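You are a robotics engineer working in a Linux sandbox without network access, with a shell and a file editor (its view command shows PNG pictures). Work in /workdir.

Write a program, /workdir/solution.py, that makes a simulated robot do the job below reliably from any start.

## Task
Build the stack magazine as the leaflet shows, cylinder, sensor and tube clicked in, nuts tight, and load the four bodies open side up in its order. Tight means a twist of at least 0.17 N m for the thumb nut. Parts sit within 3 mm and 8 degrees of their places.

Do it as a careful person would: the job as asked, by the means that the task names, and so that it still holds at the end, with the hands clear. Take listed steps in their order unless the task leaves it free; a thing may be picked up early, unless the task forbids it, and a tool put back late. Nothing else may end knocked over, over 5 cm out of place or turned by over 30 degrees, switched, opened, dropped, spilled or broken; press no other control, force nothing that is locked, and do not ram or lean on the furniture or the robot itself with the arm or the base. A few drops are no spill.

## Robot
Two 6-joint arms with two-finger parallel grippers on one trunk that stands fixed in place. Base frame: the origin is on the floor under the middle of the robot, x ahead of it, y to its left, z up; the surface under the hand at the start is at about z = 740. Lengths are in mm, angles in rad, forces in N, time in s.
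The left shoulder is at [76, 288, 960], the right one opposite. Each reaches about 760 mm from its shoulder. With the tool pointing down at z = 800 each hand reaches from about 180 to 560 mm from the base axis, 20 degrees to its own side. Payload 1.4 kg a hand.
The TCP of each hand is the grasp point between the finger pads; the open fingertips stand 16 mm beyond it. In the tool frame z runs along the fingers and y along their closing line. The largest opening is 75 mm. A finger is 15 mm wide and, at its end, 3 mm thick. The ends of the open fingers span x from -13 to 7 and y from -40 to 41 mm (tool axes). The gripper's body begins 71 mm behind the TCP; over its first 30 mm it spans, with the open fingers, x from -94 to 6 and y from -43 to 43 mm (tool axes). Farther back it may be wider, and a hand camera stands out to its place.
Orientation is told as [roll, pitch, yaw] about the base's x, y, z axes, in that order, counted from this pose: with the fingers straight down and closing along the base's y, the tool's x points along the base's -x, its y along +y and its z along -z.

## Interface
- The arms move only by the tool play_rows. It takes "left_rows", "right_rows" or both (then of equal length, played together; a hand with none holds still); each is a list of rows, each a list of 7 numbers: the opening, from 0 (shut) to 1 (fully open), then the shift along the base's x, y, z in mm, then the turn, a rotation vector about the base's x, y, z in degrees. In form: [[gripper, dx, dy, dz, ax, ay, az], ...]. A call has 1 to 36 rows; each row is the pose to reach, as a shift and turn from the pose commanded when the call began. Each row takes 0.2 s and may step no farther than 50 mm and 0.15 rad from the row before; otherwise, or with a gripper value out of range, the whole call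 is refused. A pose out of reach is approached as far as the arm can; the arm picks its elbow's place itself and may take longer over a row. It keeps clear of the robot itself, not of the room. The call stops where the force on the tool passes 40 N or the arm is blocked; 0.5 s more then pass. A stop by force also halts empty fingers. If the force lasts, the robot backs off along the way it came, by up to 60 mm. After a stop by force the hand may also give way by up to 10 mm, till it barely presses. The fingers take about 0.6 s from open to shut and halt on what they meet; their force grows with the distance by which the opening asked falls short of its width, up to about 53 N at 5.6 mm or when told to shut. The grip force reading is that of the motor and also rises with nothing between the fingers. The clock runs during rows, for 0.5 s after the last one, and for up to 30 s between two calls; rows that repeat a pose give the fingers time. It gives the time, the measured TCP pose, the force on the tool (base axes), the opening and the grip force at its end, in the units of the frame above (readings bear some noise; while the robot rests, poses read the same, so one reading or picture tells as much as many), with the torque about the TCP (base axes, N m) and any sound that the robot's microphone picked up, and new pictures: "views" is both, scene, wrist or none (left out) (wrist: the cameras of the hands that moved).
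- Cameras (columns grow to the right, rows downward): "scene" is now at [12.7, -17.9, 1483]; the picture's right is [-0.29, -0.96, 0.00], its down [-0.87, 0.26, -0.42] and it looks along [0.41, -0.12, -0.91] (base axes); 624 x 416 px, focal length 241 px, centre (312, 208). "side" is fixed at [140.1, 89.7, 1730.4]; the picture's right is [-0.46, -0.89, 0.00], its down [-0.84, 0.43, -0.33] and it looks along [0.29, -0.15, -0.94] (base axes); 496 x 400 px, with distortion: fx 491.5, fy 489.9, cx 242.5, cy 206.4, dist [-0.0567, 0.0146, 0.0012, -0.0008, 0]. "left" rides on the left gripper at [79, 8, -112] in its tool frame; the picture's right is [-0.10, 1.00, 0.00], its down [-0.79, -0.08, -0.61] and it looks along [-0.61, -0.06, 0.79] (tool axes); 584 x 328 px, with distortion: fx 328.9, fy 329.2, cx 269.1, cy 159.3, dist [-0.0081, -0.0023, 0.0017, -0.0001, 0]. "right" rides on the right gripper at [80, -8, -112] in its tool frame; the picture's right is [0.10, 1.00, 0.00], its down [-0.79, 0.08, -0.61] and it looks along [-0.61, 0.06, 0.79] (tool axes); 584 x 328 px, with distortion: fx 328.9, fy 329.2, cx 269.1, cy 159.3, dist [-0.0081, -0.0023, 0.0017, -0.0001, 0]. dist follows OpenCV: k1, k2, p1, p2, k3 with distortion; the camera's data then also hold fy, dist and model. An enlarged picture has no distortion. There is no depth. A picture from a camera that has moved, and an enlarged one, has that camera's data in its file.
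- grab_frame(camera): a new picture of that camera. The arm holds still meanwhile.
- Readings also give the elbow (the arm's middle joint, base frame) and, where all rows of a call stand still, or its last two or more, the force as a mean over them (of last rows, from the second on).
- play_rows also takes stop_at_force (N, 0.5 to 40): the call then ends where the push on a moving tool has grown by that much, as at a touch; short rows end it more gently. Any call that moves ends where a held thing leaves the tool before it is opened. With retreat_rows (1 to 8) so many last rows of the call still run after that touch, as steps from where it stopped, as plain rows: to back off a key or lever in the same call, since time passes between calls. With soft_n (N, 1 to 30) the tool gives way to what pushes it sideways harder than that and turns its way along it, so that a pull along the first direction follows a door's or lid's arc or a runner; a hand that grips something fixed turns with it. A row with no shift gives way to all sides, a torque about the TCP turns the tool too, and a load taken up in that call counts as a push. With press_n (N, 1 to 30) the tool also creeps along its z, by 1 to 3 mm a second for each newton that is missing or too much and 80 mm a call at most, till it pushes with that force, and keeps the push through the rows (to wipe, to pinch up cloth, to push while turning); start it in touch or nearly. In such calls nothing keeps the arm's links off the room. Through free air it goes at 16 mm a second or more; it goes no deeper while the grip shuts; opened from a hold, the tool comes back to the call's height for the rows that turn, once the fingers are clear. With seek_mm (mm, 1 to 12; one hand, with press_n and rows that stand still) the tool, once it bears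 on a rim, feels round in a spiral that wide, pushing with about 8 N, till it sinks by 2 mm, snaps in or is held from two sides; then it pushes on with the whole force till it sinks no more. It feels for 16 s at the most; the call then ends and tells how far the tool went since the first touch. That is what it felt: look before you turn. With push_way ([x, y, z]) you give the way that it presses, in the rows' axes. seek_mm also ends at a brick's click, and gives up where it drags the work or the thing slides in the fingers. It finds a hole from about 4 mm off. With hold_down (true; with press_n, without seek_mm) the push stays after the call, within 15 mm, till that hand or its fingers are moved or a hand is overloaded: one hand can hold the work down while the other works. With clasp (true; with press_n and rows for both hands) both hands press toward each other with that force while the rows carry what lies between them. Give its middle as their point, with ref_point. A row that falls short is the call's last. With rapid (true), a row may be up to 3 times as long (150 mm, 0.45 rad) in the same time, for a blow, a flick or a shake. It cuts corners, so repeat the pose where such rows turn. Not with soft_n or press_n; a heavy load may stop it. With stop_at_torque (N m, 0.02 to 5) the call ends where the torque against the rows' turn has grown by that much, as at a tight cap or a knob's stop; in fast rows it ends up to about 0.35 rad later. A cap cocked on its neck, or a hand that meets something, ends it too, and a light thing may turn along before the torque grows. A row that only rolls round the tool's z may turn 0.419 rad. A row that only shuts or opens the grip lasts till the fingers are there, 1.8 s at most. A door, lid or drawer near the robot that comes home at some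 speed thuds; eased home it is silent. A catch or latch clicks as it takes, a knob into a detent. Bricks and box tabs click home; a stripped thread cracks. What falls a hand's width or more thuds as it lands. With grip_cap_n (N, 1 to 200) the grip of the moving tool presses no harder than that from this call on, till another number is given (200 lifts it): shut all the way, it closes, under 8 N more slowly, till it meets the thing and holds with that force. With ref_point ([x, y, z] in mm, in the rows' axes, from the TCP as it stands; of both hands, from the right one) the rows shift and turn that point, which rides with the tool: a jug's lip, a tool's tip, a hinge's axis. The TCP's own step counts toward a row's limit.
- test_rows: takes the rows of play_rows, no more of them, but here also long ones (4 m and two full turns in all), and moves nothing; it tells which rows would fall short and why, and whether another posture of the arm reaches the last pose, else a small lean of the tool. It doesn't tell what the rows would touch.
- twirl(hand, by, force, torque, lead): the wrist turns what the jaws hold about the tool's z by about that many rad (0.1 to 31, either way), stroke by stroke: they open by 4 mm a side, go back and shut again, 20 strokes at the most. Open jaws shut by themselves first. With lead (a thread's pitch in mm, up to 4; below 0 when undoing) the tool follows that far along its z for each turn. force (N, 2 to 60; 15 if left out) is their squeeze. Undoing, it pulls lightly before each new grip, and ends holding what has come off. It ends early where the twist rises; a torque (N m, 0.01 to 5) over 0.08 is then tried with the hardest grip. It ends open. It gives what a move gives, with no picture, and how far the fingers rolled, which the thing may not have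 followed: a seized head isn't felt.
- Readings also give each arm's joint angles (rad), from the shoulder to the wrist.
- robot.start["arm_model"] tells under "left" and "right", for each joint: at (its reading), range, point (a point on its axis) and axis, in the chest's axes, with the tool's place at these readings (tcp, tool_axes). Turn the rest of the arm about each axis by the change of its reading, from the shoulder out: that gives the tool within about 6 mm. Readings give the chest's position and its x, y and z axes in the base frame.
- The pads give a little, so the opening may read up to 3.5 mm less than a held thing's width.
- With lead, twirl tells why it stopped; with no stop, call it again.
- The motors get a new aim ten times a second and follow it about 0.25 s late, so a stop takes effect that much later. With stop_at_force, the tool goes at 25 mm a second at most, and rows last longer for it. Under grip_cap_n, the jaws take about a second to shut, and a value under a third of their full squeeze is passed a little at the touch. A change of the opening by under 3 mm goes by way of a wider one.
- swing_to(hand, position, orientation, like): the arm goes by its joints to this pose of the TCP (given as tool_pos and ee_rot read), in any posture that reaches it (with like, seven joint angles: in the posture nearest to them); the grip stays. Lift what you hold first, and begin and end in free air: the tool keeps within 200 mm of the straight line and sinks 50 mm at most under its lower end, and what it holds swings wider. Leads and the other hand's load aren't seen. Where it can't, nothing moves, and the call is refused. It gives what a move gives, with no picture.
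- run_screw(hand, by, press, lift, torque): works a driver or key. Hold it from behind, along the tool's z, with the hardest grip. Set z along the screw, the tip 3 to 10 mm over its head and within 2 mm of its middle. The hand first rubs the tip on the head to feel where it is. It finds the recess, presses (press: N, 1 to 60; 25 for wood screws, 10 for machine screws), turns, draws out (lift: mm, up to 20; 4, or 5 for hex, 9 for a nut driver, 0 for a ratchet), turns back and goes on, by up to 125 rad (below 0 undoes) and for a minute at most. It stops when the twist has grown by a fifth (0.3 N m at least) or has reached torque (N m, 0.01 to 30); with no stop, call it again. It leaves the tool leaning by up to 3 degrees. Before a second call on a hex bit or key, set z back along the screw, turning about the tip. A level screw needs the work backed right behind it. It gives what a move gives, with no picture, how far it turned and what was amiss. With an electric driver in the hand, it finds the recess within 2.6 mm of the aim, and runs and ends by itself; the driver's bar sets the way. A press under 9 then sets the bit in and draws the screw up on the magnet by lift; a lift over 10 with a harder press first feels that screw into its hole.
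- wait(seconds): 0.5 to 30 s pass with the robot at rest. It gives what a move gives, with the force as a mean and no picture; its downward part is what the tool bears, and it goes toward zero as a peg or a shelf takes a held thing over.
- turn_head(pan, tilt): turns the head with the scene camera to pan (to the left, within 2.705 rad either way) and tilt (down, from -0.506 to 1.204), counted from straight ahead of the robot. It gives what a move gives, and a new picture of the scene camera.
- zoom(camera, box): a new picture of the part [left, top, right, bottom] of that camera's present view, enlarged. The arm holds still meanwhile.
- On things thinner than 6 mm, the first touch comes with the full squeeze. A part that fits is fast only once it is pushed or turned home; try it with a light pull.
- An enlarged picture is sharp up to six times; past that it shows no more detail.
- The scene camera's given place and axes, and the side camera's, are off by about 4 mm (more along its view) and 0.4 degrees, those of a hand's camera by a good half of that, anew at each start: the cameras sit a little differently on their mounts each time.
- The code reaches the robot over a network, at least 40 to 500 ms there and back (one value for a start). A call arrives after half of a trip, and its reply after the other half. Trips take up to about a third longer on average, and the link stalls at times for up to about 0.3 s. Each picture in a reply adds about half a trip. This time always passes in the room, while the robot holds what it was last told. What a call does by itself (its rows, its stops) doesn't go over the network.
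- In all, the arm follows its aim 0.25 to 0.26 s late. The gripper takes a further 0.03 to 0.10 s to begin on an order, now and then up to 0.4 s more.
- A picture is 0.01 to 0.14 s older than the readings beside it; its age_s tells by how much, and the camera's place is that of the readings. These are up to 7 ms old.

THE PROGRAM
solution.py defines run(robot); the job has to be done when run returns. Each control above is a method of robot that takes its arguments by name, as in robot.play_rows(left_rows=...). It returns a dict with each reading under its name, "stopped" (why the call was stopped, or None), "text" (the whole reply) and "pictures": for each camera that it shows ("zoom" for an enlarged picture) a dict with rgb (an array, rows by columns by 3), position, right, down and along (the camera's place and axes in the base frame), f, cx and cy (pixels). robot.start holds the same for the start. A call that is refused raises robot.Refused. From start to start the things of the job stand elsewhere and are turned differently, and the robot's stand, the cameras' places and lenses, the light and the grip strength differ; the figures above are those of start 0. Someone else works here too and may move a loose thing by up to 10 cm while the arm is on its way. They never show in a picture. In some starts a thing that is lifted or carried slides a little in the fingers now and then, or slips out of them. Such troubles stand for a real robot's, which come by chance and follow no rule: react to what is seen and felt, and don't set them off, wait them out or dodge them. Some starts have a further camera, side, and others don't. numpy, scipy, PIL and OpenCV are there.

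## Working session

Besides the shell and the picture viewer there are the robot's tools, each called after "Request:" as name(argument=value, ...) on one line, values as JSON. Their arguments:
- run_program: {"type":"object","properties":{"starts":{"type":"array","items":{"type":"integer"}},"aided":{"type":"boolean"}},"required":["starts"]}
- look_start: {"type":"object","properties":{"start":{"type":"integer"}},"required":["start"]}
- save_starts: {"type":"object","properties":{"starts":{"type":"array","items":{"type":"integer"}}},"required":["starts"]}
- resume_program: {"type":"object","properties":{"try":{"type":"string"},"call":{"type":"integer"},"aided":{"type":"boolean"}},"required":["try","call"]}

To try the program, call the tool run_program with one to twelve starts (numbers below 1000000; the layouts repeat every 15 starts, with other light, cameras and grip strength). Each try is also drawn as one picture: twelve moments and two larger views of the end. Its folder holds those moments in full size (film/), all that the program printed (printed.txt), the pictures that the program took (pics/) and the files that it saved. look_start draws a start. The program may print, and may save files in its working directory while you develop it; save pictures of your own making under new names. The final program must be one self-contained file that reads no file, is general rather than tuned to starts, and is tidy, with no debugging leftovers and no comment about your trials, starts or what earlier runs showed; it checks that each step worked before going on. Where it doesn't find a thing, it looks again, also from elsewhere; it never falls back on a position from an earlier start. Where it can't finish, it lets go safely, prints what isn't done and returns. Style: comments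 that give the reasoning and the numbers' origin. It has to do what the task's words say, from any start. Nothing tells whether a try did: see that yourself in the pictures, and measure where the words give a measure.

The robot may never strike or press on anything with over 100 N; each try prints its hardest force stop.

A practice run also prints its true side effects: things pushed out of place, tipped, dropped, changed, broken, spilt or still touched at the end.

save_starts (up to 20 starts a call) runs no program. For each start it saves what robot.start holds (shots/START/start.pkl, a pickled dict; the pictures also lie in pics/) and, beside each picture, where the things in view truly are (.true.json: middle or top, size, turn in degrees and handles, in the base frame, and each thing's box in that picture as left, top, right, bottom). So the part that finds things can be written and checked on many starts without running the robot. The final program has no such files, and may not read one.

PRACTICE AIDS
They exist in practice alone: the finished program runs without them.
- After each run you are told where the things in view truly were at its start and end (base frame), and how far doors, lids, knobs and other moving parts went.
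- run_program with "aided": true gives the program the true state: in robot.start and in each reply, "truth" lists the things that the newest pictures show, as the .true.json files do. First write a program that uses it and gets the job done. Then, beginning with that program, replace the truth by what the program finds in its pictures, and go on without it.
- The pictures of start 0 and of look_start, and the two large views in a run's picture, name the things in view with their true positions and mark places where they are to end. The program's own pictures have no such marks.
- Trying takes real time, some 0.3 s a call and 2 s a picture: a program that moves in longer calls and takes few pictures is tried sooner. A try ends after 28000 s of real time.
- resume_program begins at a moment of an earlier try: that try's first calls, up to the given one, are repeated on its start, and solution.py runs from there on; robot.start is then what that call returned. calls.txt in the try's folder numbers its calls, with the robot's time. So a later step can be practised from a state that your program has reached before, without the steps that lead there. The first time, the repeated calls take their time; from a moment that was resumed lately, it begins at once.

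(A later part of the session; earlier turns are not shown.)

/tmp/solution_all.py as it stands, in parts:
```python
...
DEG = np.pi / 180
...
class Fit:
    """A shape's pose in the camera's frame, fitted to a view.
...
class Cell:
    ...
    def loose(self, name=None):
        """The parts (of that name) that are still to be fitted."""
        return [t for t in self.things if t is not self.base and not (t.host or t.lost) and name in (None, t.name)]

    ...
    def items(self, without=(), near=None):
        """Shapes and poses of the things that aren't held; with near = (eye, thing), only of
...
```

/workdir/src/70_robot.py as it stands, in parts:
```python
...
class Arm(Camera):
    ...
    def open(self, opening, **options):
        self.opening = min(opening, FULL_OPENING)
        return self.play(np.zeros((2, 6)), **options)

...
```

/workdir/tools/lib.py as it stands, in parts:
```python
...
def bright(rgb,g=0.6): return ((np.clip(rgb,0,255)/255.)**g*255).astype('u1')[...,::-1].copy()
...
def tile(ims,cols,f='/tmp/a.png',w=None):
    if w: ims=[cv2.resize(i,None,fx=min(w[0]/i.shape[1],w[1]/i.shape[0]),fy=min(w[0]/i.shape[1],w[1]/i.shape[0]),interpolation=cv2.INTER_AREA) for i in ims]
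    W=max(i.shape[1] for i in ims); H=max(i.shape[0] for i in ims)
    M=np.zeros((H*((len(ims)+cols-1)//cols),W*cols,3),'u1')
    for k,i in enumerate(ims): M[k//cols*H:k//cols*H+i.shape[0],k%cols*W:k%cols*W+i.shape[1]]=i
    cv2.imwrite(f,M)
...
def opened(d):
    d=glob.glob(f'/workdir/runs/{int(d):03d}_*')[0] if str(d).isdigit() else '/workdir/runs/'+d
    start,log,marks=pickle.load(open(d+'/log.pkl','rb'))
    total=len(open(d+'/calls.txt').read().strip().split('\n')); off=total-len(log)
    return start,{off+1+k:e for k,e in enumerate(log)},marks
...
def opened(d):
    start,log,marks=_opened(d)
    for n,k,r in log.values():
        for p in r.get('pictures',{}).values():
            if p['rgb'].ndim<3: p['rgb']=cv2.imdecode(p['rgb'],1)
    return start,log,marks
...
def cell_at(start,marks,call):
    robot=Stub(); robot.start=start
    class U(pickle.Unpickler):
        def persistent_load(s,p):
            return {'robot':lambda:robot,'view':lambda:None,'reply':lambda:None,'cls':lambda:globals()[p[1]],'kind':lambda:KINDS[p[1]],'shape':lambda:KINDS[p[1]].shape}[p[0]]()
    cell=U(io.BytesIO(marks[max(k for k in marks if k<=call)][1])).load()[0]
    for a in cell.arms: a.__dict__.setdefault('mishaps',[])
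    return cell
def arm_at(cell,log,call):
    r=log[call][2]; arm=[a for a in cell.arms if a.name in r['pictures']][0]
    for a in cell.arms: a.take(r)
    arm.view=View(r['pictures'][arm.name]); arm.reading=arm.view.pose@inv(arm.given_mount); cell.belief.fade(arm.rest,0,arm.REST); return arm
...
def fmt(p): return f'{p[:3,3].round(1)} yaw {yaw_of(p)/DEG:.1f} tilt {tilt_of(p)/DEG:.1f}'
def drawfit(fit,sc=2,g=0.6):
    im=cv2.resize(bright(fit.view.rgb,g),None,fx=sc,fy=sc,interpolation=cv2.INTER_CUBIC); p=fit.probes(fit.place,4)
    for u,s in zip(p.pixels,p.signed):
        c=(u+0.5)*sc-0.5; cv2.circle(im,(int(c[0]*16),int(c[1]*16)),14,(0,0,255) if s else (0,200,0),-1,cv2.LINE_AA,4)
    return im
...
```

```bash
cd /workdir && cat dev/shim.py dev/trace.py tools/lib.py tools/resume.py tools/show.py tools/sub.py tools/tr.sh tools/build.sh; ls runs | tail -20
```

```text
# ======================= development shim (not part of the final program) =======================
import pickle, time, traceback, io, base64, zlib
np.set_printoptions(suppress=True, precision=2, linewidth=200)
NAMES={'magazine base':'base','pusher block':'pusher','tube bridge':'bridge','feed cylinder':'cylinder','light sensor':'sensor','thumb nut':'nut','stack tube':'tube','wide-bore cylinder body':'body'}
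RESUME=None; STOP_AFTER=None; LOG=[]; CELL=[]
def say(*a): LOG.append(f'[{CELL[0].robot.n} {CELL[0].robot.t:.0f}s] '+' '.join(map(str,a)))
def _pack(r):
    r=dict(r); r['pictures']={k:{**p,'rgb':cv2.imencode('.jpg',np.ascontiguousarray(p['rgb']),[cv2.IMWRITE_JPEG_QUALITY,97,cv2.IMWRITE_JPEG_SAMPLING_FACTOR,cv2.IMWRITE_JPEG_SAMPLING_FACTOR_444])[1]} for k,p in r.get('pictures',{}).items()}; return r
class Shim:
    def __init__(s,robot):
        s.r=robot; s.start=robot.start; s.Refused=robot.Refused; s.log=[]; s.truth=robot.start.get('truth'); s.t=0; s.n=RESUME[0] if RESUME else 0; s.marks={}
    def __getattr__(s,name):
        def f(**k):
            try: r=getattr(s.r,name)(**k)
            except s.Refused as e: say("!!!!! REFUSED",e,"<"," ".join(f.name for f in traceback.extract_stack()[-7:-1])); raise
            s.n+=1
            s.log.append((name,k,_pack(r))); s.t=r.get('t',s.t)
            if r.get('truth'): s.truth=r['truth']
            for key in r:
                if 'out of reach' in key: say('   ~',key[:5],r[key][:150])
            if r.get('heard') or (r.get('stopped') and 'stop_at_torque' not in k): say('   ~',r.get('heard') or '',r.get('stopped') or '')
            return r
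        return f
    def save(s):
        pickle.dump((s.start,s.log,s.marks),open("log.pkl","wb")); open('trace.txt','w').write('\n'.join(LOG)+'\n')
def true_of(cell,thing,place=None):
    place=thing.place if place is None else place
    c=[t for t in cell.robot.truth or [] if NAMES.get(t['name'])==thing.name.split()[-1]]
    return min(c,key=lambda t:norm(np.subtract(t['centre'],place[:3,3]))) if c else None
def fmt(p): return f'{p[:3,3].round(1)} yaw {yaw_of(p)/DEG:.1f} tilt {tilt_of(p)/DEG:.1f}'
def tfmt(t): return f"TRUE {t['centre'][:2]} z{t['foot_top_z']} yaw {t['yaw']} tilt {t['tilt']}" if t else ''
def stepf(p): s=pose_step(p); return f'{s[:3].round(1)} {(s[3:]/DEG).round(1)}'
class _P(pickle.Pickler):
    def persistent_id(s,o):
        if isinstance(o,Shim): return ('robot',)
        if isinstance(o,View): return ('view',)
        if isinstance(o,dict) and 'pictures' in o: return ('reply',)
        if isinstance(o,type) and globals().get(o.__name__) is o: return ('cls',o.__name__)
        if isinstance(o,(Kind,Shape)):
            for n,k in KINDS.items():
                if o is k: return ('kind',n)
                if o is k.shape: return ('shape',n)
def _loads(b,robot):
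    class U(pickle.Unpickler):
        def persistent_load(s,p):
            return {'robot':lambda:robot,'view':lambda:None,'reply':lambda:None,'cls':lambda:globals()[p[1]],'kind':lambda:KINDS[p[1]],'shape':lambda:KINDS[p[1]].shape}[p[0]]()
    return U(io.BytesIO(b)).load()
def checkpoint(cell,tag,obj=None):
    f=io.BytesIO(); _P(f).dump((cell,obj)); cell.robot.marks[cell.robot.n]=(tag,f.getvalue())
def restore(robot):
    n,b=RESUME; cell,obj=_loads(zlib.decompress(base64.b64decode(b)),robot)
    for a in cell.arms: a.take(robot.start)
    for c in cell.arms+[cell.head]: c.frame()
    return cell,obj
class Enough(BaseException): pass
def _wrap(name,before=None,after=None,owner=None):
    old=getattr(owner,name) if owner else globals()[name]
    def new(*a,**k):
        s=before and before(*a,**k)
        r=old(*a,**k)
        if after: after(r,s,*a,**k)
        return r
    setattr(owner,name,new) if owner else globals().__setitem__(name,new)
def _d(m): return f"{m.thing.name}:{m.arm.name[0]} lean {tilt_of(m.thing.place@m.hold@pose(axes=DOWN))/DEG:.0f}/{tilt_of(m.goal@m.hold@pose(axes=DOWN))/DEG:.0f} w{m.width} cost {m.cost:.1f} from {m.thing.place[:2,3].round()} to {m.goal[:2,3].round()} {yaw_of(m.goal)/DEG:.0f}"
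def _now(arm,seat): return stepf(pose(axes=seat[:3,:3])@inv(arm.cell.base.place@seat)@arm.tool@arm.grip@pose(axes=seat[:3,:3].T))
def _fit(f,s,cam,views,thing,*a,**k):
    if thing.host and thing.name.endswith('body'): say(f'    stack {thing.name} sup {f.support:.2f} z {(inv(thing.host.place)@cam.eye(views)[0]@f.place)[2,3]:.1f}') if f.support>0.45 else 0
    elif f.support<0.6 or cam.name!='scene' and norm(pose_step(inv(f.guess)@f.place)[:3])>4: say(f'    fit {cam.name} {thing.name} sup {f.support:.2f} innov {stepf(inv(f.guess)@f.place)}')
_wrap('fit',after=_fit,owner=Camera)
_wrap('find_fingers',after=lambda r,s,arm:say('fingers',r,stepf(inv(arm.given_mount)@arm.mount)),owner=Arm)
_wrap('look_at_held',after=lambda f,s,arm,v,d=1:(f.support<0.6 or d==1) and say(f'    held {arm.held.name} d{d} sup {f.support:.2f} {stepf(arm.mount@f.place@inv(arm.taken))} w {arm.width}'),owner=Arm)
_wrap('height_over',after=lambda h,s,arm,place:say('    at',_now(arm,place),'F',arm.reply[arm.name+'_wrist_force']))
_wrap('line_up',lambda arm,*a:arm.cell.robot.n,lambda r,n,arm,base,seat,*a:say('    lined in',arm.cell.robot.n-n,_now(arm,seat)))
_wrap('turn_nut',after=lambda t,s,arm,nut,turns,**o:(arm.reply['stopped'] or not o) and say(f'    nut h {nut.seat[2,3]:.2f} rows {len(turns)} twist {t} {(arm.reply["stopped"] or "")[:30]}'))
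_wrap('search',after=lambda r,s,scene,thing,rest:r[0]>0.55 and say(f'  search {scene.camera.name} {thing.name} {r[0]:.2f}',fmt(r[1])))
_wrap('learn_room',after=lambda r,s,scene:say('room',CELL[0].table_front,CELL[0].wall,fmt(CELL[0].fixtures[0][1]),[x.name[0] for x in CELL[0].seats[7:]]))
_wrap('plan_step',lambda cell,seat:checkpoint(cell,'plan '+seat.name),lambda r,s,cell,seat:say('=====' if r[1] else '-- stop',_d(r[0])))
_wrap('plan_drag',lambda cell:checkpoint(cell,'plan drag'),lambda r,s,cell:say('-- drag',r and _d(r),'base',fmt(cell.base.place),tfmt(true_of(cell,cell.base))))
_wrap('plan_aside',after=lambda r,s,*a:say('-- aside',_d(r)))
_wrap('take',lambda arm,*a:arm.cell.robot.n,lambda r,n,arm,thing,*a:say('  took',thing.name,'in',arm.cell.robot.n-n,'w',arm.width,'gf',arm.reply[arm.name+'_gripper_force']))
_wrap('seated',after=lambda r,s,arm,thing,*a:thing.name!='nut' and say('  seated',stepf(inv(thing.seat)@r[0]),f'{r[1]:.2f}',tfmt(true_of(arm.cell,thing))))
_wrap('find_window',lambda c,t:t.place,lambda r,p,c,t:say('  window',stepf(inv(p)@t.place)))
_wrap('let_go',lambda arm:checkpoint(arm.cell,'let go') if arm.name=='left' else 0)
_wrap('confirm_body',lambda cell,seat:checkpoint(cell,'confirm body'))
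_wrap('tighten',lambda arm,nut:checkpoint(arm.cell,'tighten'))
_wrap('inspect',after=lambda r,s,cell,t:say('  inspect',t.name,'LOST'*t.lost,fmt(t.place),tfmt(true_of(cell,t))))
_wrap('set_aside',lambda arm:say('  set aside',arm.held.name))
_wrap('reach_nut',after=lambda r,s,cell,nut,h:say('  nut arm',r.name,[len(arc_round(a,nut)) for a in cell.arms]))
_trouble=Trouble.__init__
def _tr(self,msg):
    _trouble(self,msg); say('!!!!! TROUBLE',msg,'<',' '.join(f.name for f in traceback.extract_stack()[-6:-1]))
Trouble.__init__=_tr
_Cell=Cell.__init__
def _ci(self,robot):
    _Cell(self,robot); CELL[:]=[self]
    if RESUME:
        old,_=restore(robot); self.__dict__.update(old.__dict__)
        for c in self.arms+[self.head]: c.cell=self
        Arm.find_fingers=lambda arm:True
Cell.__init__=_ci
_survey=survey
def survey(cell,*a,**k):
    if RESUME and not hasattr(survey,'once'): survey.once=1; return
    _survey(cell,*a,**k)
    for t in cell.things:
        q=true_of(cell,t)
        if not t.host and (t.lost or q and (norm(np.subtract(q['centre'][:2],t.corners.mean(0)[:2]))>22 or abs(q['tilt']-tilt_of(t.place)/DEG)>10)): say('  SURVEY?',t.name,'LOST'*t.lost,fmt(t.place),tfmt(q))
    if STOP_AFTER=='survey':
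        find_window(cell,cell.loose('sensor')[0])
        for t in cell.things: say('  =',t.name,'LOST'*t.lost,fmt(t.place),tfmt(true_of(cell,t)))
        raise Enough
_run=run
def run(robot):
    robot=Shim(robot)
    try: _run(robot)
    except Enough: pass
    except Exception: print(traceback.format_exc()[-900:]); LOG.append(traceback.format_exc())
    robot.save(); print('calls',robot.n,'t',robot.t)
import glob,os,pickle,sys
import numpy as np
np.set_printoptions(suppress=True,precision=2,linewidth=170)
_src=''.join(open(f).read() for f in sorted(glob.glob('/workdir/src/[0-9]*.py')))
exec(compile(_src,'solution_all','exec'))
open('/tmp/solution_all.py','w').write(_src)
def loadlog(n):
    return pickle.load(open(glob.glob(f'/workdir/runs/{n:03d}_*/log.pkl')[0],'rb'))
def bright(rgb,g=0.6): return ((np.clip(rgb,0,255)/255.)**g*255).astype('u1')[...,::-1].copy()
def draw(view,items,sc=2,g=0.6,crop=False,others=()):
    im=cv2.resize(bright(view.rgb,g),None,fx=sc,fy=sc,interpolation=cv2.INTER_CUBIC); allp=[]
    for k,(sh,pl) in enumerate(items):
        p=Probes(view,sh,pl,[it for j,it in enumerate(items) if j!=k]+list(others))
        for u,s in zip(p.pixels,p.signed):
            c=(u+0.5)*sc-0.5
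            cv2.circle(im,(int(c[0]*16),int(c[1]*16)),14,(0,0,255) if s else (0,200,0),-1,cv2.LINE_AA,4)
        allp.append(p.pixels)
    if crop:
        a=np.concatenate(allp)
        if len(a):
            lo=np.maximum((a.min(0)-15)*sc,0).astype(int); hi=((a.max(0)+15)*sc).astype(int)
            im=im[lo[1]:hi[1],lo[0]:hi[0]]
    return im
def tile(ims,cols,f='/tmp/a.png',w=None):
    if w: ims=[cv2.resize(i,None,fx=min(w[0]/i.shape[1],w[1]/i.shape[0]),fy=min(w[0]/i.shape[1],w[1]/i.shape[0]),interpolation=cv2.INTER_AREA) for i in ims]
    W=max(i.shape[1] for i in ims); H=max(i.shape[0] for i in ims)
    M=np.zeros((H*((len(ims)+cols-1)//cols),W*cols,3),'u1')
    for k,i in enumerate(ims): M[k//cols*H:k//cols*H+i.shape[0],k%cols*W:k%cols*W+i.shape[1]]=i
    cv2.imwrite(f,M)
def truth_pose(t):
    return flat_pose(t['centre'][0],t['centre'][1],t['foot_top_z'][0],t['yaw']*DEG)
def opened(d):
    d=glob.glob(f'/workdir/runs/{int(d):03d}_*')[0] if str(d).isdigit() else '/workdir/runs/'+d
    start,log,marks=pickle.load(open(d+'/log.pkl','rb'))
    total=len(open(d+'/calls.txt').read().strip().split('\n')); off=total-len(log)
    return start,{off+1+k:e for k,e in enumerate(log)},marks
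_opened=opened
def opened(d):
    start,log,marks=_opened(d)
    for n,k,r in log.values():
        for p in r.get('pictures',{}).values():
            if p['rgb'].ndim<3: p['rgb']=cv2.imdecode(p['rgb'],1)
    return start,log,marks
import io
class Stub: pass
def cell_at(start,marks,call):
    robot=Stub(); robot.start=start
    class U(pickle.Unpickler):
        def persistent_load(s,p):
            return {'robot':lambda:robot,'view':lambda:None,'reply':lambda:None,'cls':lambda:globals()[p[1]],'kind':lambda:KINDS[p[1]],'shape':lambda:KINDS[p[1]].shape}[p[0]]()
    cell=U(io.BytesIO(marks[max(k for k in marks if k<=call)][1])).load()[0]
    for a in cell.arms: a.__dict__.setdefault('mishaps',[])
    return cell
def arm_at(cell,log,call):
    r=log[call][2]; arm=[a for a in cell.arms if a.name in r['pictures']][0]
    for a in cell.arms: a.take(r)
    arm.view=View(r['pictures'][arm.name]); arm.reading=arm.view.pose@inv(arm.given_mount); cell.belief.fade(arm.rest,0,arm.REST); return arm
def stepf(p): s=pose_step(p); return f'{s[:3].round(1)} {(s[3:]/DEG).round(1)}'
def fmt(p): return f'{p[:3,3].round(1)} yaw {yaw_of(p)/DEG:.1f} tilt {tilt_of(p)/DEG:.1f}'
def drawfit(fit,sc=2,g=0.6):
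    im=cv2.resize(bright(fit.view.rgb,g),None,fx=sc,fy=sc,interpolation=cv2.INTER_CUBIC); p=fit.probes(fit.place,4)
    for u,s in zip(p.pixels,p.signed):
        c=(u+0.5)*sc-0.5; cv2.circle(im,(int(c[0]*16),int(c[1]*16)),14,(0,0,255) if s else (0,200,0),-1,cv2.LINE_AA,4)
    return im
def mosaic_at(log,call):
    t=[log[call+1+k][2]['pictures']['zoom'] for k in range(9)]
    return View({**t[0],'rgb':np.vstack([np.hstack([x['rgb'] for x in t[3*j:3*j+3]]) for j in range(3)])})
import sys,glob,pickle,zlib,base64
d='/workdir/runs/'+sys.argv[1]; m=pickle.load(open(d+'/log.pkl','rb'))[2]
if len(sys.argv)<3: print({k:v[0] for k,v in m.items()}); sys.exit()
c=int(sys.argv[2]); open('/workdir/dev/state.py','w').write(f'RESUME=({c},{base64.b64encode(zlib.compress(m[c][1]))!r})\n'); print(d,'call',c,m[c][0])
# show.py RUN call... : pictures of these calls (negative = from the end; a-b = range)
exec(open('/workdir/tools/lib.py').read())
start,log,marks=opened(sys.argv[1]); ims=[]; cs=[]
for a in sys.argv[2:]: cs+=list(range(int(a.split('-')[0]),int(a.split('-')[1])+1)) if '-' in a[1:] else [int(a)]
for c in cs:
    c=c if c>0 else max(log)+1+c
    for name,p in log[c][2].get('pictures',{}).items():
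        im=bright(p['rgb'],0.7); cv2.putText(im,f'{c} {name}',(5,15),0,0.5,(0,0,255),1); ims.append(im)
tile(ims,min(3,len(ims)))
def sub(f,a,b,n=1):
    f=f if f.startswith('/') else '/workdir/'+f
    s=open(f).read(); assert s.count(a)>=1,(f,a); open(f,'w').write(s.replace(a,b) if n==0 else s.replace(a,b,n))
#!/bin/sh
# tr.sh RUNDIR from to : trace lines of these calls
grep -v 'search scene\|fit scene\|search left\|search right\|SURVEY? base' /workdir/runs/$1/trace.txt | awk -v a=$2 -v b=$3 '{n=substr($1,2)+0; if(n>=a&&n<=b)print}' | sed 's/ *\[ */ [/g; s/  */ /g; s/^ \[//; s/; the commanded pose.*one//' | cut -c1-${4:-150}
#!/bin/sh
# build.sh [extra files] -> solution.py
cd /workdir; cat src/[0-9]*.py "$@" > solution.py; python3 -m py_compile solution.py
026_start1
027_start1
028_start1
029_start30
029_start39
030_start30
030_start39
031_start0
032_start45
032_start46
032_start47
032_start48
032_start49
032_start50
032_start51
032_start52
032_start53
032_start55
032_start56
032_start57
```

```bash
cd /workdir && for s in 47 50 53; do echo "=== $s"; grep -n 'TROUBLE\|REFUSED\|~ left\|~ right' runs/032_start$s/trace.txt | cut -c1-220 | head -20; done
```

```text
=== 47
53:[69 257s]    ~ left  row 5 (row 5: the arm can't take that pose from this posture; short by 4.0 mm and 0.0 rad)
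56:[69 257s] !!!!! TROUBLE the base isn't where it was expected < fill insert new line_up sight
101:[117 417s]    ~ left  row 16 (row 16: joint 4 at its end (1 is at the shoulder); short by 29.0 mm and 0.052 rad)
102:[117 417s] !!!!! TROUBLE the left arm was held up (short of its goal) < travel park travel follow play_poses
103:[117 417s] !!!!! TROUBLE the left arm finds no free way < work survey survey park travel
104:[117 417s] !!!!! TROUBLE the left arm finds no free way < work survey survey park travel
105:[117 417s] !!!!! TROUBLE the left arm finds no free way < work survey survey park travel
106:[117 417s] !!!!! TROUBLE the left arm finds no free way < work survey survey park travel
107:[117 417s] !!!!! TROUBLE the left arm finds no free way < work survey survey park travel
108:[117 417s] !!!!! TROUBLE the left arm finds no free way < <module> run run park travel
=== 50
34:[29 107s] !!!!! TROUBLE the left arm finds no free way < new take travel park travel
35:[31 122s] !!!!! TROUBLE the left arm finds no free way < work survey survey park travel
36:[33 125s] !!!!! TROUBLE the left arm finds no free way < work survey survey park travel
37:[35 129s] !!!!! TROUBLE the left arm finds no free way < work survey survey park travel
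38:[35 129s] !!!!! TROUBLE the left arm finds no free way < work survey survey park travel
39:[35 129s] !!!!! TROUBLE the left arm finds no free way < work survey survey park travel
40:[35 129s] !!!!! TROUBLE the left arm finds no free way < <module> run run park travel
=== 53
36:[43 175s] !!!!! TROUBLE the right arm was held up (short of its goal) < work bring_base drag follow play_poses
78:[100 338s] !!!!! TROUBLE the sensor's window can't be made out < run work fill new find_window
99:[114 367s] !!!!! TROUBLE the sensor's window can't be made out < run work fill new find_window
100:[116 370s] !!!!! TROUBLE the left arm finds no free way < work survey survey park travel
101:[118 374s] !!!!! TROUBLE the left arm finds no free way < work survey survey park travel
102:[118 374s] !!!!! TROUBLE the left arm finds no free way < work survey survey park travel
103:[118 374s] !!!!! TROUBLE the left arm finds no free way < work survey survey park travel
104:[118 374s] !!!!! TROUBLE the left arm finds no free way < <module> run run park travel
```

```bash
cd /workdir && cat runs/031_start0/printed.txt | head -80; cat dev/e_trunk.py; python3 - <<'E'
import pickle
s=pickle.load(open('/workdir/shots/0/start.pkl','rb'))
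print(s.keys()); print(s['arm_model'])
E
```

```text
left hand would fall short: row 19, 20, 21, 22, 23, 24, 25, 26, 27, 28, 29 (row 19: the arm would meet the robot's body; short by 9.0 mm and 0.0 rad; no clear posture reaches the last pose from here)
import pickle
def run(robot):
    cell=Cell(robot); rng=np.random.default_rng(0); out=[]
    arm=cell.arms[0]
    while len(out)<260:
        y=rng.uniform(-150,330); z=rng.uniform(760,1000)
        axes=Rotation.from_euler("ZYX",[rng.uniform(-180,180),rng.uniform(-40,40),rng.uniform(-30,30)],degrees=True).as_matrix()@DOWN
        if rng.random()<0.3: axes=rot(rng.uniform(-3,3)*EZ)@DOWN
        line=[pose((x,y,z),axes) for x in range(380,90,-10)]
        s=arm.slack(line)
        if s[:14].min()<0.05: continue
        n=np.argmax(np.r_[s,-1]<0.02); line=line[:n]
        rows=[[1.0,*map(float,row_to(arm.reading,p)[:3]),*map(float,row_to(arm.reading,p)[3:]/DEG)] for p in line]
        try: r=robot.test_rows(left_rows=rows)
        except robot.Refused as e: r={'text':'REFUSED '+str(e)}
        out.append((line,r['text']))
    pickle.dump(out,open('trunk.pkl','wb'))
    print(out[0][1][:600])
dict_keys(['stopped', 'text', 't', 'left_tool_pos', 'left_ee_rot', 'left_wrist_force', 'left_moment', 'left_gripper_width', 'left_gripper_force', 'left_joint angles', 'left_elbow', 'right_tool_pos', 'right_ee_rot', 'right_wrist_force', 'right_moment', 'right_gripper_width', 'right_gripper_force', 'right_joint angles', 'right_elbow', 'chest position', 'chest axes', 'head pan, tilt', 'pictures', 'arm_model'])
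{'left': {'at': [0.62273, 0.41888, 0.0, 1.3933, 1.32575, 1.57446, 0.62064], 'range': [[-2.58309, 3.01942], [-1.53589, 2.05949], [0.0, 0.0], [0.03491, 3.05433], [-1.53589, 1.53589], [0.03491, 3.10669], [-2.05949, 2.05949]], 'point': [[60.0, 300.0, -40.9], [76.2, 288.3, 0.0], [76.2, 288.3, 0.0], [163.5, 225.7, 241.2], [368.3, 78.5, 240.8], [400.6, 55.4, 167.0], [368.7, 78.4, 131.5]], 'axis': [[0.0, 0.0, -1.0], [0.5833, 0.8122, 0.0], [0.0, 0.0, 0.0], [0.5833, 0.8122, 0.0], [0.5833, 0.8122, 0.0], [0.8122, -0.5833, 0.0035], [-0.005, -0.0009, 1.0]], 'slides': [False, False, False, False, False, False, False], 'tcp': [325.4, 78.6, 0.3], 'tool_axes': [[-1.0, 0.0021, -0.005], [0.0021, 1.0, 0.0009], [0.005, 0.0009, -1.0]]}, 'right': {'at': [-0.02094, 0.26477, 0.0, 1.60134, 1.26955, 1.56643, -0.02426], 'range': [[-2.58309, 3.01942], [-1.53589, 2.05949], [0.0, 0.0], [0.03491, 3.05433], [-1.53589, 1.53589], [0.03491, 3.10669], [-2.05949, 2.05949]], 'point': [[60.0, -300.0, -40.9], [80.0, -300.4, 0.0], [80.0, -300.4, 0.0], [149.1, -301.8, 254.8], [400.9, -307.1, 240.9], [440.8, -308.0, 167.1], [401.5, -307.0, 131.6]], 'axis': [[0.0, 0.0, 1.0], [0.0209, 0.9998, 0.0], [0.0, 0.0, 0.0], [0.0209, 0.9998, 0.0], [0.0209, 0.9998, 0.0], [-0.9998, 0.0209, -0.0059], [0.006, 0.0042, -1.0]], 'slides': [False, False, False, False, False, False, False], 'tcp': [358.3, -306.6, 0.3], 'tool_axes': [[-1.0, -0.0034, -0.006], [-0.0034, 1.0, 0.0042], [0.006, 0.0042, -1.0]]}}
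```

```bash
cd /workdir && tools/tr.sh 032_start47 50 120 | head -70; grep -h 'meet\|blocked' runs/032_*/trace.txt | cut -c1-200
```

```text
50 196s] took cylinder in 3 w 21.1 gf 52.5
52 200s] held cylinder d1 sup 0.74 [-0.1 -0.1 -0. ] [-0. 0.5 -0.3] w 21.1
55 214s] lined in 3 [0.3 0.3 0.6] [0. 0. -0.1]
57 220s] ~ snap 
59 224s] seated [-0.1 -0. -0.1] [-0.1 -0.1 0.3] 0.67 TRUE [464.0, 8.0] z [758.0, 790.0] yaw 80.0 tilt 0
60 228s] window [0.2 -0.1 0. ] [0. 0. 0.5]
60 228s] ===== sensor:l lean 20/20 w24 cost 1.3 from [534. 158.] to [386. -147.] 79
65 246s] took sensor in 5 w 23.2 gf 53.1
68 254s] held sensor d1 sup 0.86 [-1.1 0. 0. ] [0. -2. -0.] w 23.2
69 257s] ~ left row 5 (row 5: the arm can't take that pose from this posture; short by 4.0 mm and 0.0 rad)
69 257s] fit left base sup 0.22 innov [-2.5 -3. 1.4] [0. -0.1 -0. ]
69 257s] fit left base sup 0.38 innov [2.3 -14.6 2.1] [-0.1 -0.2 1.8]
69 257s] !!!!! TROUBLE the base isn't where it was expected < fill insert new line_up sight
70 262s] set aside sensor
87 305s] fit right sensor sup 0.23 innov [-0.7 0. -1.6] [0. 1.9 0. ]
87 305s] fit right sensor sup 0.24 innov [0. 0.4 1.3] [-0.6 -0. -0. ]
87 305s] fit right sensor sup 0.22 innov [0. 1.5 -5.1] [-1.7 -0. -0. ]
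87 305s] inspect sensor [317.1 -89.9 740. ] yaw 78.9 tilt 0.0 TRUE [320.0, -88.0] z [740.0, 782.0] yaw 80.0 tilt 0
87 305s] -- drag None base [449.7 -59.9 740. ] yaw 79.1 tilt 0.0 TRUE [452.0, -56.0] z [740.0, 803.0] yaw 79.0 tilt 0
88 318s] window [0.8 -0.9 0. ] [0. 0. 0.5]
88 318s] ===== sensor:r lean 5/5 w24 cost 0.4 from [318. -89.] to [386. -147.] 79
91 326s] took sensor in 3 w 22.8 gf 53.2
93 329s] held sensor d1 sup 0.92 [-0. -0.1 -0. ] [0.1 0.1 -0.1] w 22.8
95 340s] lined in 2 [-0.3 -0.3 0.9] [-0.1 -0.2 -0.2]
97 345s] ~ snap 
99 349s] seated [-0.4 0.7 1.3] [-0.2 0.1 0. ] 0.90 TRUE [389.0, -144.0] z [748.0, 790.0] yaw 80.0 tilt 0
99 349s] ===== bridge:l lean 25/25 w56 cost 1.9 from [446. 169.] to [441. -103.] -101
105 371s] took bridge in 6 w 55.9 gf 52.4
108 380s] held bridge d1 sup 0.97 [-0.1 0.1 0.1] [-0. 0.2 -0. ] w 55.9
112 399s] lined in 4 [-0.1 0.3 -0.1] [-0.1 0. 0. ]
114 406s] at [-0.7 -0.2 0. ] [-0.2 -0.2 -0. ] F [-1.3, 1.5, 7.6]
116 411s] seated [0.7 1.1 -0.6] [0.3 -0.1 -0.2] 0.79 TRUE [444.0, -101.0] z [778.0, 792.0] yaw -101.0 tilt 0
116 411s] ===== nut:r lean 0/0 w22 cost 0.2 from [467. -312.] to [384. -92.] 59
117 417s] ~ left row 16 (row 16: joint 4 at its end (1 is at the shoulder); short by 29.0 mm and 0.052 rad)
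117 417s] !!!!! TROUBLE the left arm was held up (short of its goal) < travel park travel follow play_poses
117 417s] !!!!! TROUBLE the left arm finds no free way < work survey survey park travel
117 417s] !!!!! TROUBLE the left arm finds no free way < work survey survey park travel
117 417s] !!!!! TROUBLE the left arm finds no free way < work survey survey park travel
117 417s] !!!!! TROUBLE the left arm finds no free way < work survey survey park travel
117 417s] !!!!! TROUBLE the left arm finds no free way < work survey survey park travel
117 417s] !!!!! TROUBLE the left arm finds no free way < <module> run run park travel
[437 1409s]    ~  stopped in row 19 (right hand): the arm was blocked; the commanded pose is now the measured one
[437 1409s] !!!!! TROUBLE the right arm was held up (stopped in row 19 (right hand): the arm was blocked; the commanded pose is now the measured one) < travel park travel follow play_poses
[449 1432s]    ~  stopped in row 19 (right hand): the arm was blocked; the commanded pose is now the measured one
[449 1432s] !!!!! TROUBLE the right arm was held up (stopped in row 19 (right hand): the arm was blocked; the commanded pose is now the measured one) < travel park travel follow play_poses
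[463 1459s]    ~  stopped in row 18 (right hand): the arm was blocked; the commanded pose is now the measured one
[463 1459s] !!!!! TROUBLE the right arm was held up (stopped in row 18 (right hand): the arm was blocked; the commanded pose is now the measured one) < survey park travel follow play_poses
```

```bash
cd /workdir && export OMP_NUM_THREADS=1 && cat > /tmp/t1.py <<'E'
exec(open('/workdir/tools/lib.py').read())
start,log,marks=opened('032_start47')
for c in range(64,73):
    n,k,r=log[c]
    print(c,n,len(k.get('left_rows',[])),r.get('left_joint angles'),r.get('left_tool_pos'),r.get('left_ee_rot'),list(r.get('pictures',{})))
print(log[69][2]['text'][:900])
print(np.array(log[69][1]['left_rows']))
E
python3 /tmp/t1.py
```

```text
64 play_rows 15 [0.26, 0.955, 0.0, 1.271, 0.661, 1.377, -0.572] [532.8, 165.3, 767.9] [-0.021, -0.318, -0.854] ['left']
65 play_rows 2 [0.258, 0.955, 0.0, 1.272, 0.66, 1.375, -0.572] [532.6, 166.1, 767.3] [-0.023, -0.317, -0.853] []
66 play_rows 28 [0.949, 1.274, 0.0, 0.475, 1.168, 1.812, 0.723] [386.9, -137.5, 808.9] [0.03, -0.326, -0.204] []
67 play_rows 2 [0.949, 1.321, 0.0, 0.424, 1.178, 1.812, 0.723] [388.2, -139.0, 798.3] [0.033, -0.322, -0.206] ['left']
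68 zoom 0 None None None ['zoom']
69 play_rows 15 [0.944, 1.4, 0.0, 0.255, 1.258, 1.784, 0.724] [388.9, -143.6, 800.1] [0.004, -0.311, -0.195] ['left']
70 play_rows 6 [0.944, 1.25, 0.0, 0.456, 1.237, 1.784, 0.726] [380.3, -131.3, 825.7] [0.025, -0.289, -0.2] []
71 play_rows 5 [0.991, 0.846, 0.0, 1.353, 0.761, 1.794, 0.787] [319.6, -85.6, 795.1] [0.026, -0.286, -0.189] []
72 play_rows 2 [0.993, 0.855, 0.0, 1.367, 0.744, 1.796, 0.787] [318.7, -83.8, 787.5] [0.033, -0.283, -0.191] []
t: 257.4
left_tool_pos: [388.9, -143.6, 800.1]
left_ee_rot: [0.004, -0.311, -0.195]
left_wrist_force: [0.0, 1.4, 3.3]
left_moment: [-0.01, -0.05, -0.02]
left_gripper_width: 23.2
left_gripper_force: 53.0
left_joint angles: [0.944, 1.4, 0.0, 0.255, 1.258, 1.784, 0.724]
left_elbow: [223.8, 71.8, 1005.4]
left hand out of reach, approached as far as the arm can: row 5 (row 5: the arm can't take that pose from this posture; short by 4.0 mm and 0.0 rad)
right_tool_pos: [205.5, -403.7, 980.9]
right_ee_rot: [0.056, -0.045, -0.658]
right_wrist_force: [0.0, -0.6, 0.4]
right_moment: [-0.01, 0.0, 0.05]
right_gripper_width: 24.8
right_gripper_force: 0.0
right_joint angles: [-0.67, -0.23, 0.0, 2.019, 1.309, 1.515, -0.012]
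right_elbow: [26.2, -273.4, 1218.2]
left joints allow a turn about the tool's z of: [0.0, 0.0]
chest position: [0.0, 0.0, 959.9]
chest axes: [[1.0, 0.0, 0.0], [0.0, 1.0, 0.0], [0.0, 0
[[ 0.    0.98 -0.45 -3.46 -0.24  1.95  0.19]
 [ 0.    0.35  2.41  0.45 -0.23  1.97  0.19]
 [ 0.   -2.61  1.03  0.13 -0.22  1.96  0.19]
 [ 0.   -2.23 -1.72 -0.06 -0.23  1.95  0.19]
 [ 0.    0.04 -2.09 -0.31 -0.24  1.95  0.19]
 [ 0.    0.76 -0.45 -0.62 -0.24  1.96  0.19]
 [ 0.   -0.27  0.36 -0.93 -0.23  1.96  0.19]
 [ 0.   -0.87 -0.2  -1.21 -0.23  1.95  0.19]
 [ 0.   -0.52 -0.46 -1.49 -0.24  1.95  0.19]
 [ 0.   -0.52 -0.46 -2.98 -0.24  1.95  0.19]
 [ 0.   -0.52 -0.46 -4.48 -0.24  1.95  0.19]
 [ 0.   -0.52 -0.46 -5.97 -0.24  1.95  0.19]
 [ 0.   -0.52 -0.46 -7.17 -0.24  1.95  0.19]
 [ 0.   -0.52 -0.45 -8.06 -0.24  1.95  0.19]
 [ 0.   -0.52 -0.45 -8.46 -0.24  1.95  0.19]]
```

```bash
cd /workdir && tools/tr.sh 032_start49 405 470 170 | head -70; cat > /tmp/t1.py <<'E'
exec(open('/workdir/tools/lib.py').read())
start,log,marks=opened('032_start49')
for c in [*range(420,439),448,449]:
    n,k,r=log[c]
    if n!='zoom': print(c,n,len(k.get('right_rows',[])),r.get('right_joint angles'),r.get('right_tool_pos'),r.get('right_ee_rot'),r.get('right_wrist_force'),list(r.get('pictures',{})))
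E
python3 /tmp/t1.py; tail -20 runs/032_start49/printed.txt | cut -c1-200
```

```text
405 1305s] stack purple body sup 0.64 z 10.2
405 1305s] ===== yellow body:l lean 0/0 w40 cost 0.3 from [379. 181.] to [411. 64.] 177
409 1322s] took yellow body in 4 w 38.8 gf 52.6
412 1332s] held yellow body d1 sup 0.91 [-0.5 -0.1 0.5] [0. -0.5 0. ] w 38.8
414 1343s] lined in 2 [-0.3 0.1 0.2] [0.2 0. -0.1]
416 1348s] fit left base sup 0.59 innov [-0.6 0.4 -0.1] [-0.1 0.1 -0. ]
416 1348s] at [-0.1 0. 0. ] [0.3 0.1 -0.1] F [1.9, -1.0, 0.3]
420 1357s] stack yellow body sup 0.85 z 35.9
420 1357s] stack yellow body sup 0.85 z 36.0
420 1357s] -- stop teal body:r lean 40/40 w40 cost 6.8 from [669. -184.] to [380. 240.] 40
422 1375s] fit right teal body sup 0.24 innov [0.3 1.8 1.6] [0.1 -0.1 -0. ]
422 1375s] fit right teal body sup 0.25 innov [-12.3 -4.8 -0.8] [-0. 0.1 -0. ]
422 1375s] !!!!! TROUBLE the teal body isn't where it was expected < fill relocate new take sight
436 1401s] inspect teal body LOST [667.4 -183.7 740. ] yaw 4.3 tilt 0.0 TRUE [667.0, -191.0] z [740.0, 765.0] yaw 147.0 tilt 0
437 1409s] ~ stopped in row 19 (right hand): the arm was blocked
437 1409s] !!!!! TROUBLE the right arm was held up (stopped in row 19 (right hand): the arm was blocked) < travel park travel follow play_poses
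448 1425s] inspect teal body LOST [668.4 -183.8 740. ] yaw -0.9 tilt 0.0 TRUE [667.0, -191.0] z [740.0, 765.0] yaw 147.0 tilt 0
449 1432s] ~ stopped in row 19 (right hand): the arm was blocked
449 1432s] !!!!! TROUBLE the right arm was held up (stopped in row 19 (right hand): the arm was blocked) < travel park travel follow play_poses
460 1448s] fit right teal body sup 0.68 innov [0. -3.6 -2.2] [0.2 0. -0. ]
460 1448s] fit right teal body sup 0.47 innov [5.9 3.1 0. ] [0. 0. 0.1]
460 1448s] inspect teal body [591.6 -172.4 760. ] yaw -96.2 tilt 90.0 TRUE [667.0, -191.0] z [740.0, 765.0] yaw 147.0 tilt 0
460 1448s] SURVEY? teal body [591.6 -172.4 760. ] yaw -96.2 tilt 90.0 TRUE [667.0, -191.0] z [740.0, 765.0] yaw 147.0 tilt 0
460 1448s] !!!!! TROUBLE the teal body is out of reach < run work fill new plan_step
463 1459s] ~ stopped in row 18 (right hand): the arm was blocked
463 1459s] !!!!! TROUBLE the right arm was held up (stopped in row 18 (right hand): the arm was blocked) < survey park travel follow play_poses
421 play_rows 0 [-0.555, -0.072, 0.0, 1.913, 1.477, 1.585, -0.021] [200.8, -391.1, 986.8] [-0.011, 0.176, -0.534] [-0.1, 0.2, -0.1] []
422 play_rows 25 [0.161, 1.26, 0.0, 0.667, 0.614, 1.473, -0.213] [673.3, -193.5, 788.9] [-0.05, -0.605, 0.419] [6.1, 1.0, -0.9] ['right']
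423 play_rows 2 [0.162, 1.25, 0.0, 0.695, 0.597, 1.477, -0.213] [671.5, -193.1, 787.0] [-0.052, -0.605, 0.421] [-1.5, -0.3, -0.3] []
424 play_rows 7 [0.162, 1.243, 0.0, 0.517, 0.792, 1.475, -0.215] [670.7, -193.6, 834.9] [-0.05, -0.597, 0.421] [9.4, 1.2, -0.7] ['right']
425 play_rows 22 [-0.557, -0.079, 0.0, 1.904, 1.477, 1.581, -0.023] [202.6, -392.3, 989.4] [-0.007, 0.159, -0.534] [-2.7, 1.9, -1.0] []
426 turn_head 0 [-0.557, -0.079, 0.0, 1.901, 1.473, 1.581, -0.023] [204.2, -392.9, 989.8] [-0.007, 0.154, -0.534] [-1.2, 1.6, -2.4] ['scene']
436 play_rows 21 [0.023, 1.234, 0.0, 0.482, 1.332, 1.466, 0.995] [577.0, -233.9, 834.0] [0.136, 0.036, -0.965] [8.5, 0.0, 0.0] ['right']
437 play_rows 19 [-0.56, -0.068, 0.0, 1.906, 1.475, 1.566, -0.019] [204.2, -390.2, 987.0] [0.009, 0.173, -0.543] [-2.8, 0.8, -2.0] []
438 turn_head 0 [-0.56, -0.068, 0.0, 1.906, 1.473, 1.566, -0.019] [204.5, -390.5, 986.8] [0.009, 0.17, -0.541] [-0.6, 0.6, -1.5] ['scene']
448 play_rows 20 [0.017, 1.229, 0.0, 0.487, 1.332, 1.47, 0.993] [577.1, -237.7, 835.2] [0.134, 0.033, -0.969] [7.3, -0.2, 0.3] ['right']
449 play_rows 19 [-0.56, -0.073, 0.0, 1.911, 1.47, 1.559, -0.026] [204.4, -389.6, 986.8] [0.016, 0.164, -0.532] [-0.9, 0.8, -1.6] []
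Trouble: the left arm was held up (short of its goal).
Trouble: the left arm was held up (short of its goal).
Trouble: the teal body isn't where it was expected.
Trouble: the right arm was held up (stopped in row 19 (right hand): the arm was blocked; the commanded pose is now the measured one).
Trouble: the right arm was held up (stopped in row 19 (right hand): the arm was blocked; the commanded pose is now the measured one).
Trouble: the teal body is out of reach.
Trouble: the right arm was held up (stopped in row 18 (right hand): the arm was blocked; the commanded pose is now the measured one).
Trouble: the teal body isn't where it was expected.
Not done: teal body, purple body
calls 477 t 1487.7
```

```bash
cd /workdir && export OMP_NUM_THREADS=1 && cat > /tmp/t1.py <<'E'
exec(open('/workdir/tools/lib.py').read())
start,log,marks=opened('032_start49')
print({k:v[0] for k,v in marks.items()})
cell=cell_at(start,marks,422)
for a in cell.arms:
    b=cell.belief; sd=np.sqrt(np.diag(b.cov))
    print(a.name,b.mean[a.zeros]/DEG,sd[a.zeros]/DEG,b.mean[a.gains]*100,b.mean[a.foot],sd[a.foot])
arm=arm_at(cell,log,422)
t=cell.loose('teal body')[0]
print(fmt(t.place),np.sqrt(np.diag(cell.belief.cov))[t.block])
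fit=arm.fit(arm.view,t); print(fit.support, np.sqrt(np.diag(fit.expected)))
ims=[drawfit(fit,1.4)]
g=Fit(arm.view,t.shape,fit.guess,fit.expected); ims.append(drawfit(g,1.4))
ims+= [cv2.resize(bright(log[c][2]['pictures']['right']['rgb']),None,fx=1.4,fy=1.4) for c in (436,460)]
tile(ims,2)
E
python3 /tmp/t1.py
```

```text
{19: 'plan drag', 30: 'plan drag', 40: 'plan drag', 49: 'plan drag', 54: 'let go', 67: 'plan drag', 77: 'plan drag', 87: 'plan drag', 96: 'plan drag', 101: 'let go', 114: 'plan pusher', 125: 'plan pusher', 141: 'plan cylinder', 150: 'plan cylinder', 168: 'plan sensor', 179: 'plan sensor', 191: 'plan bridge', 204: 'plan nut', 214: 'tighten', 284: 'plan nut', 296: 'tighten', 370: 'plan tube', 389: 'plan purple body', 402: 'confirm body', 405: 'plan yellow body', 418: 'confirm body', 420: 'plan teal body', 422: 'let go', 437: 'let go', 449: 'let go', 460: 'let go', 463: 'let go', 473: 'plan teal body', 474: 'let go'}
left [ 0.09 -0.1   0.31  0.14 -1.69  2.07] [0.14 0.2  0.2  0.17 0.03 0.07] [-0.06 -0.12 -0.72 -1.25  0.14 -0.05] [ 0.74 -1.69  0.73] [0.86 1.1  1.05]
right [-0.22 -2.38  0.47 -5.53 -0.98  4.4 ] [0.17 0.49 0.49 0.33 0.07 0.15] [-0.87  1.79 -2.53 -2.88  1.45  0.04] [-26.76   0.36  -8.81] [1.71 1.36 2.06]
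[ 668.9 -184.3  740. ] yaw -0.7 tilt 0.0 [8.55 8.53 0.13]
0.284691287127272 [8.57 8.55 1.03 0.   0.   0.13]
```

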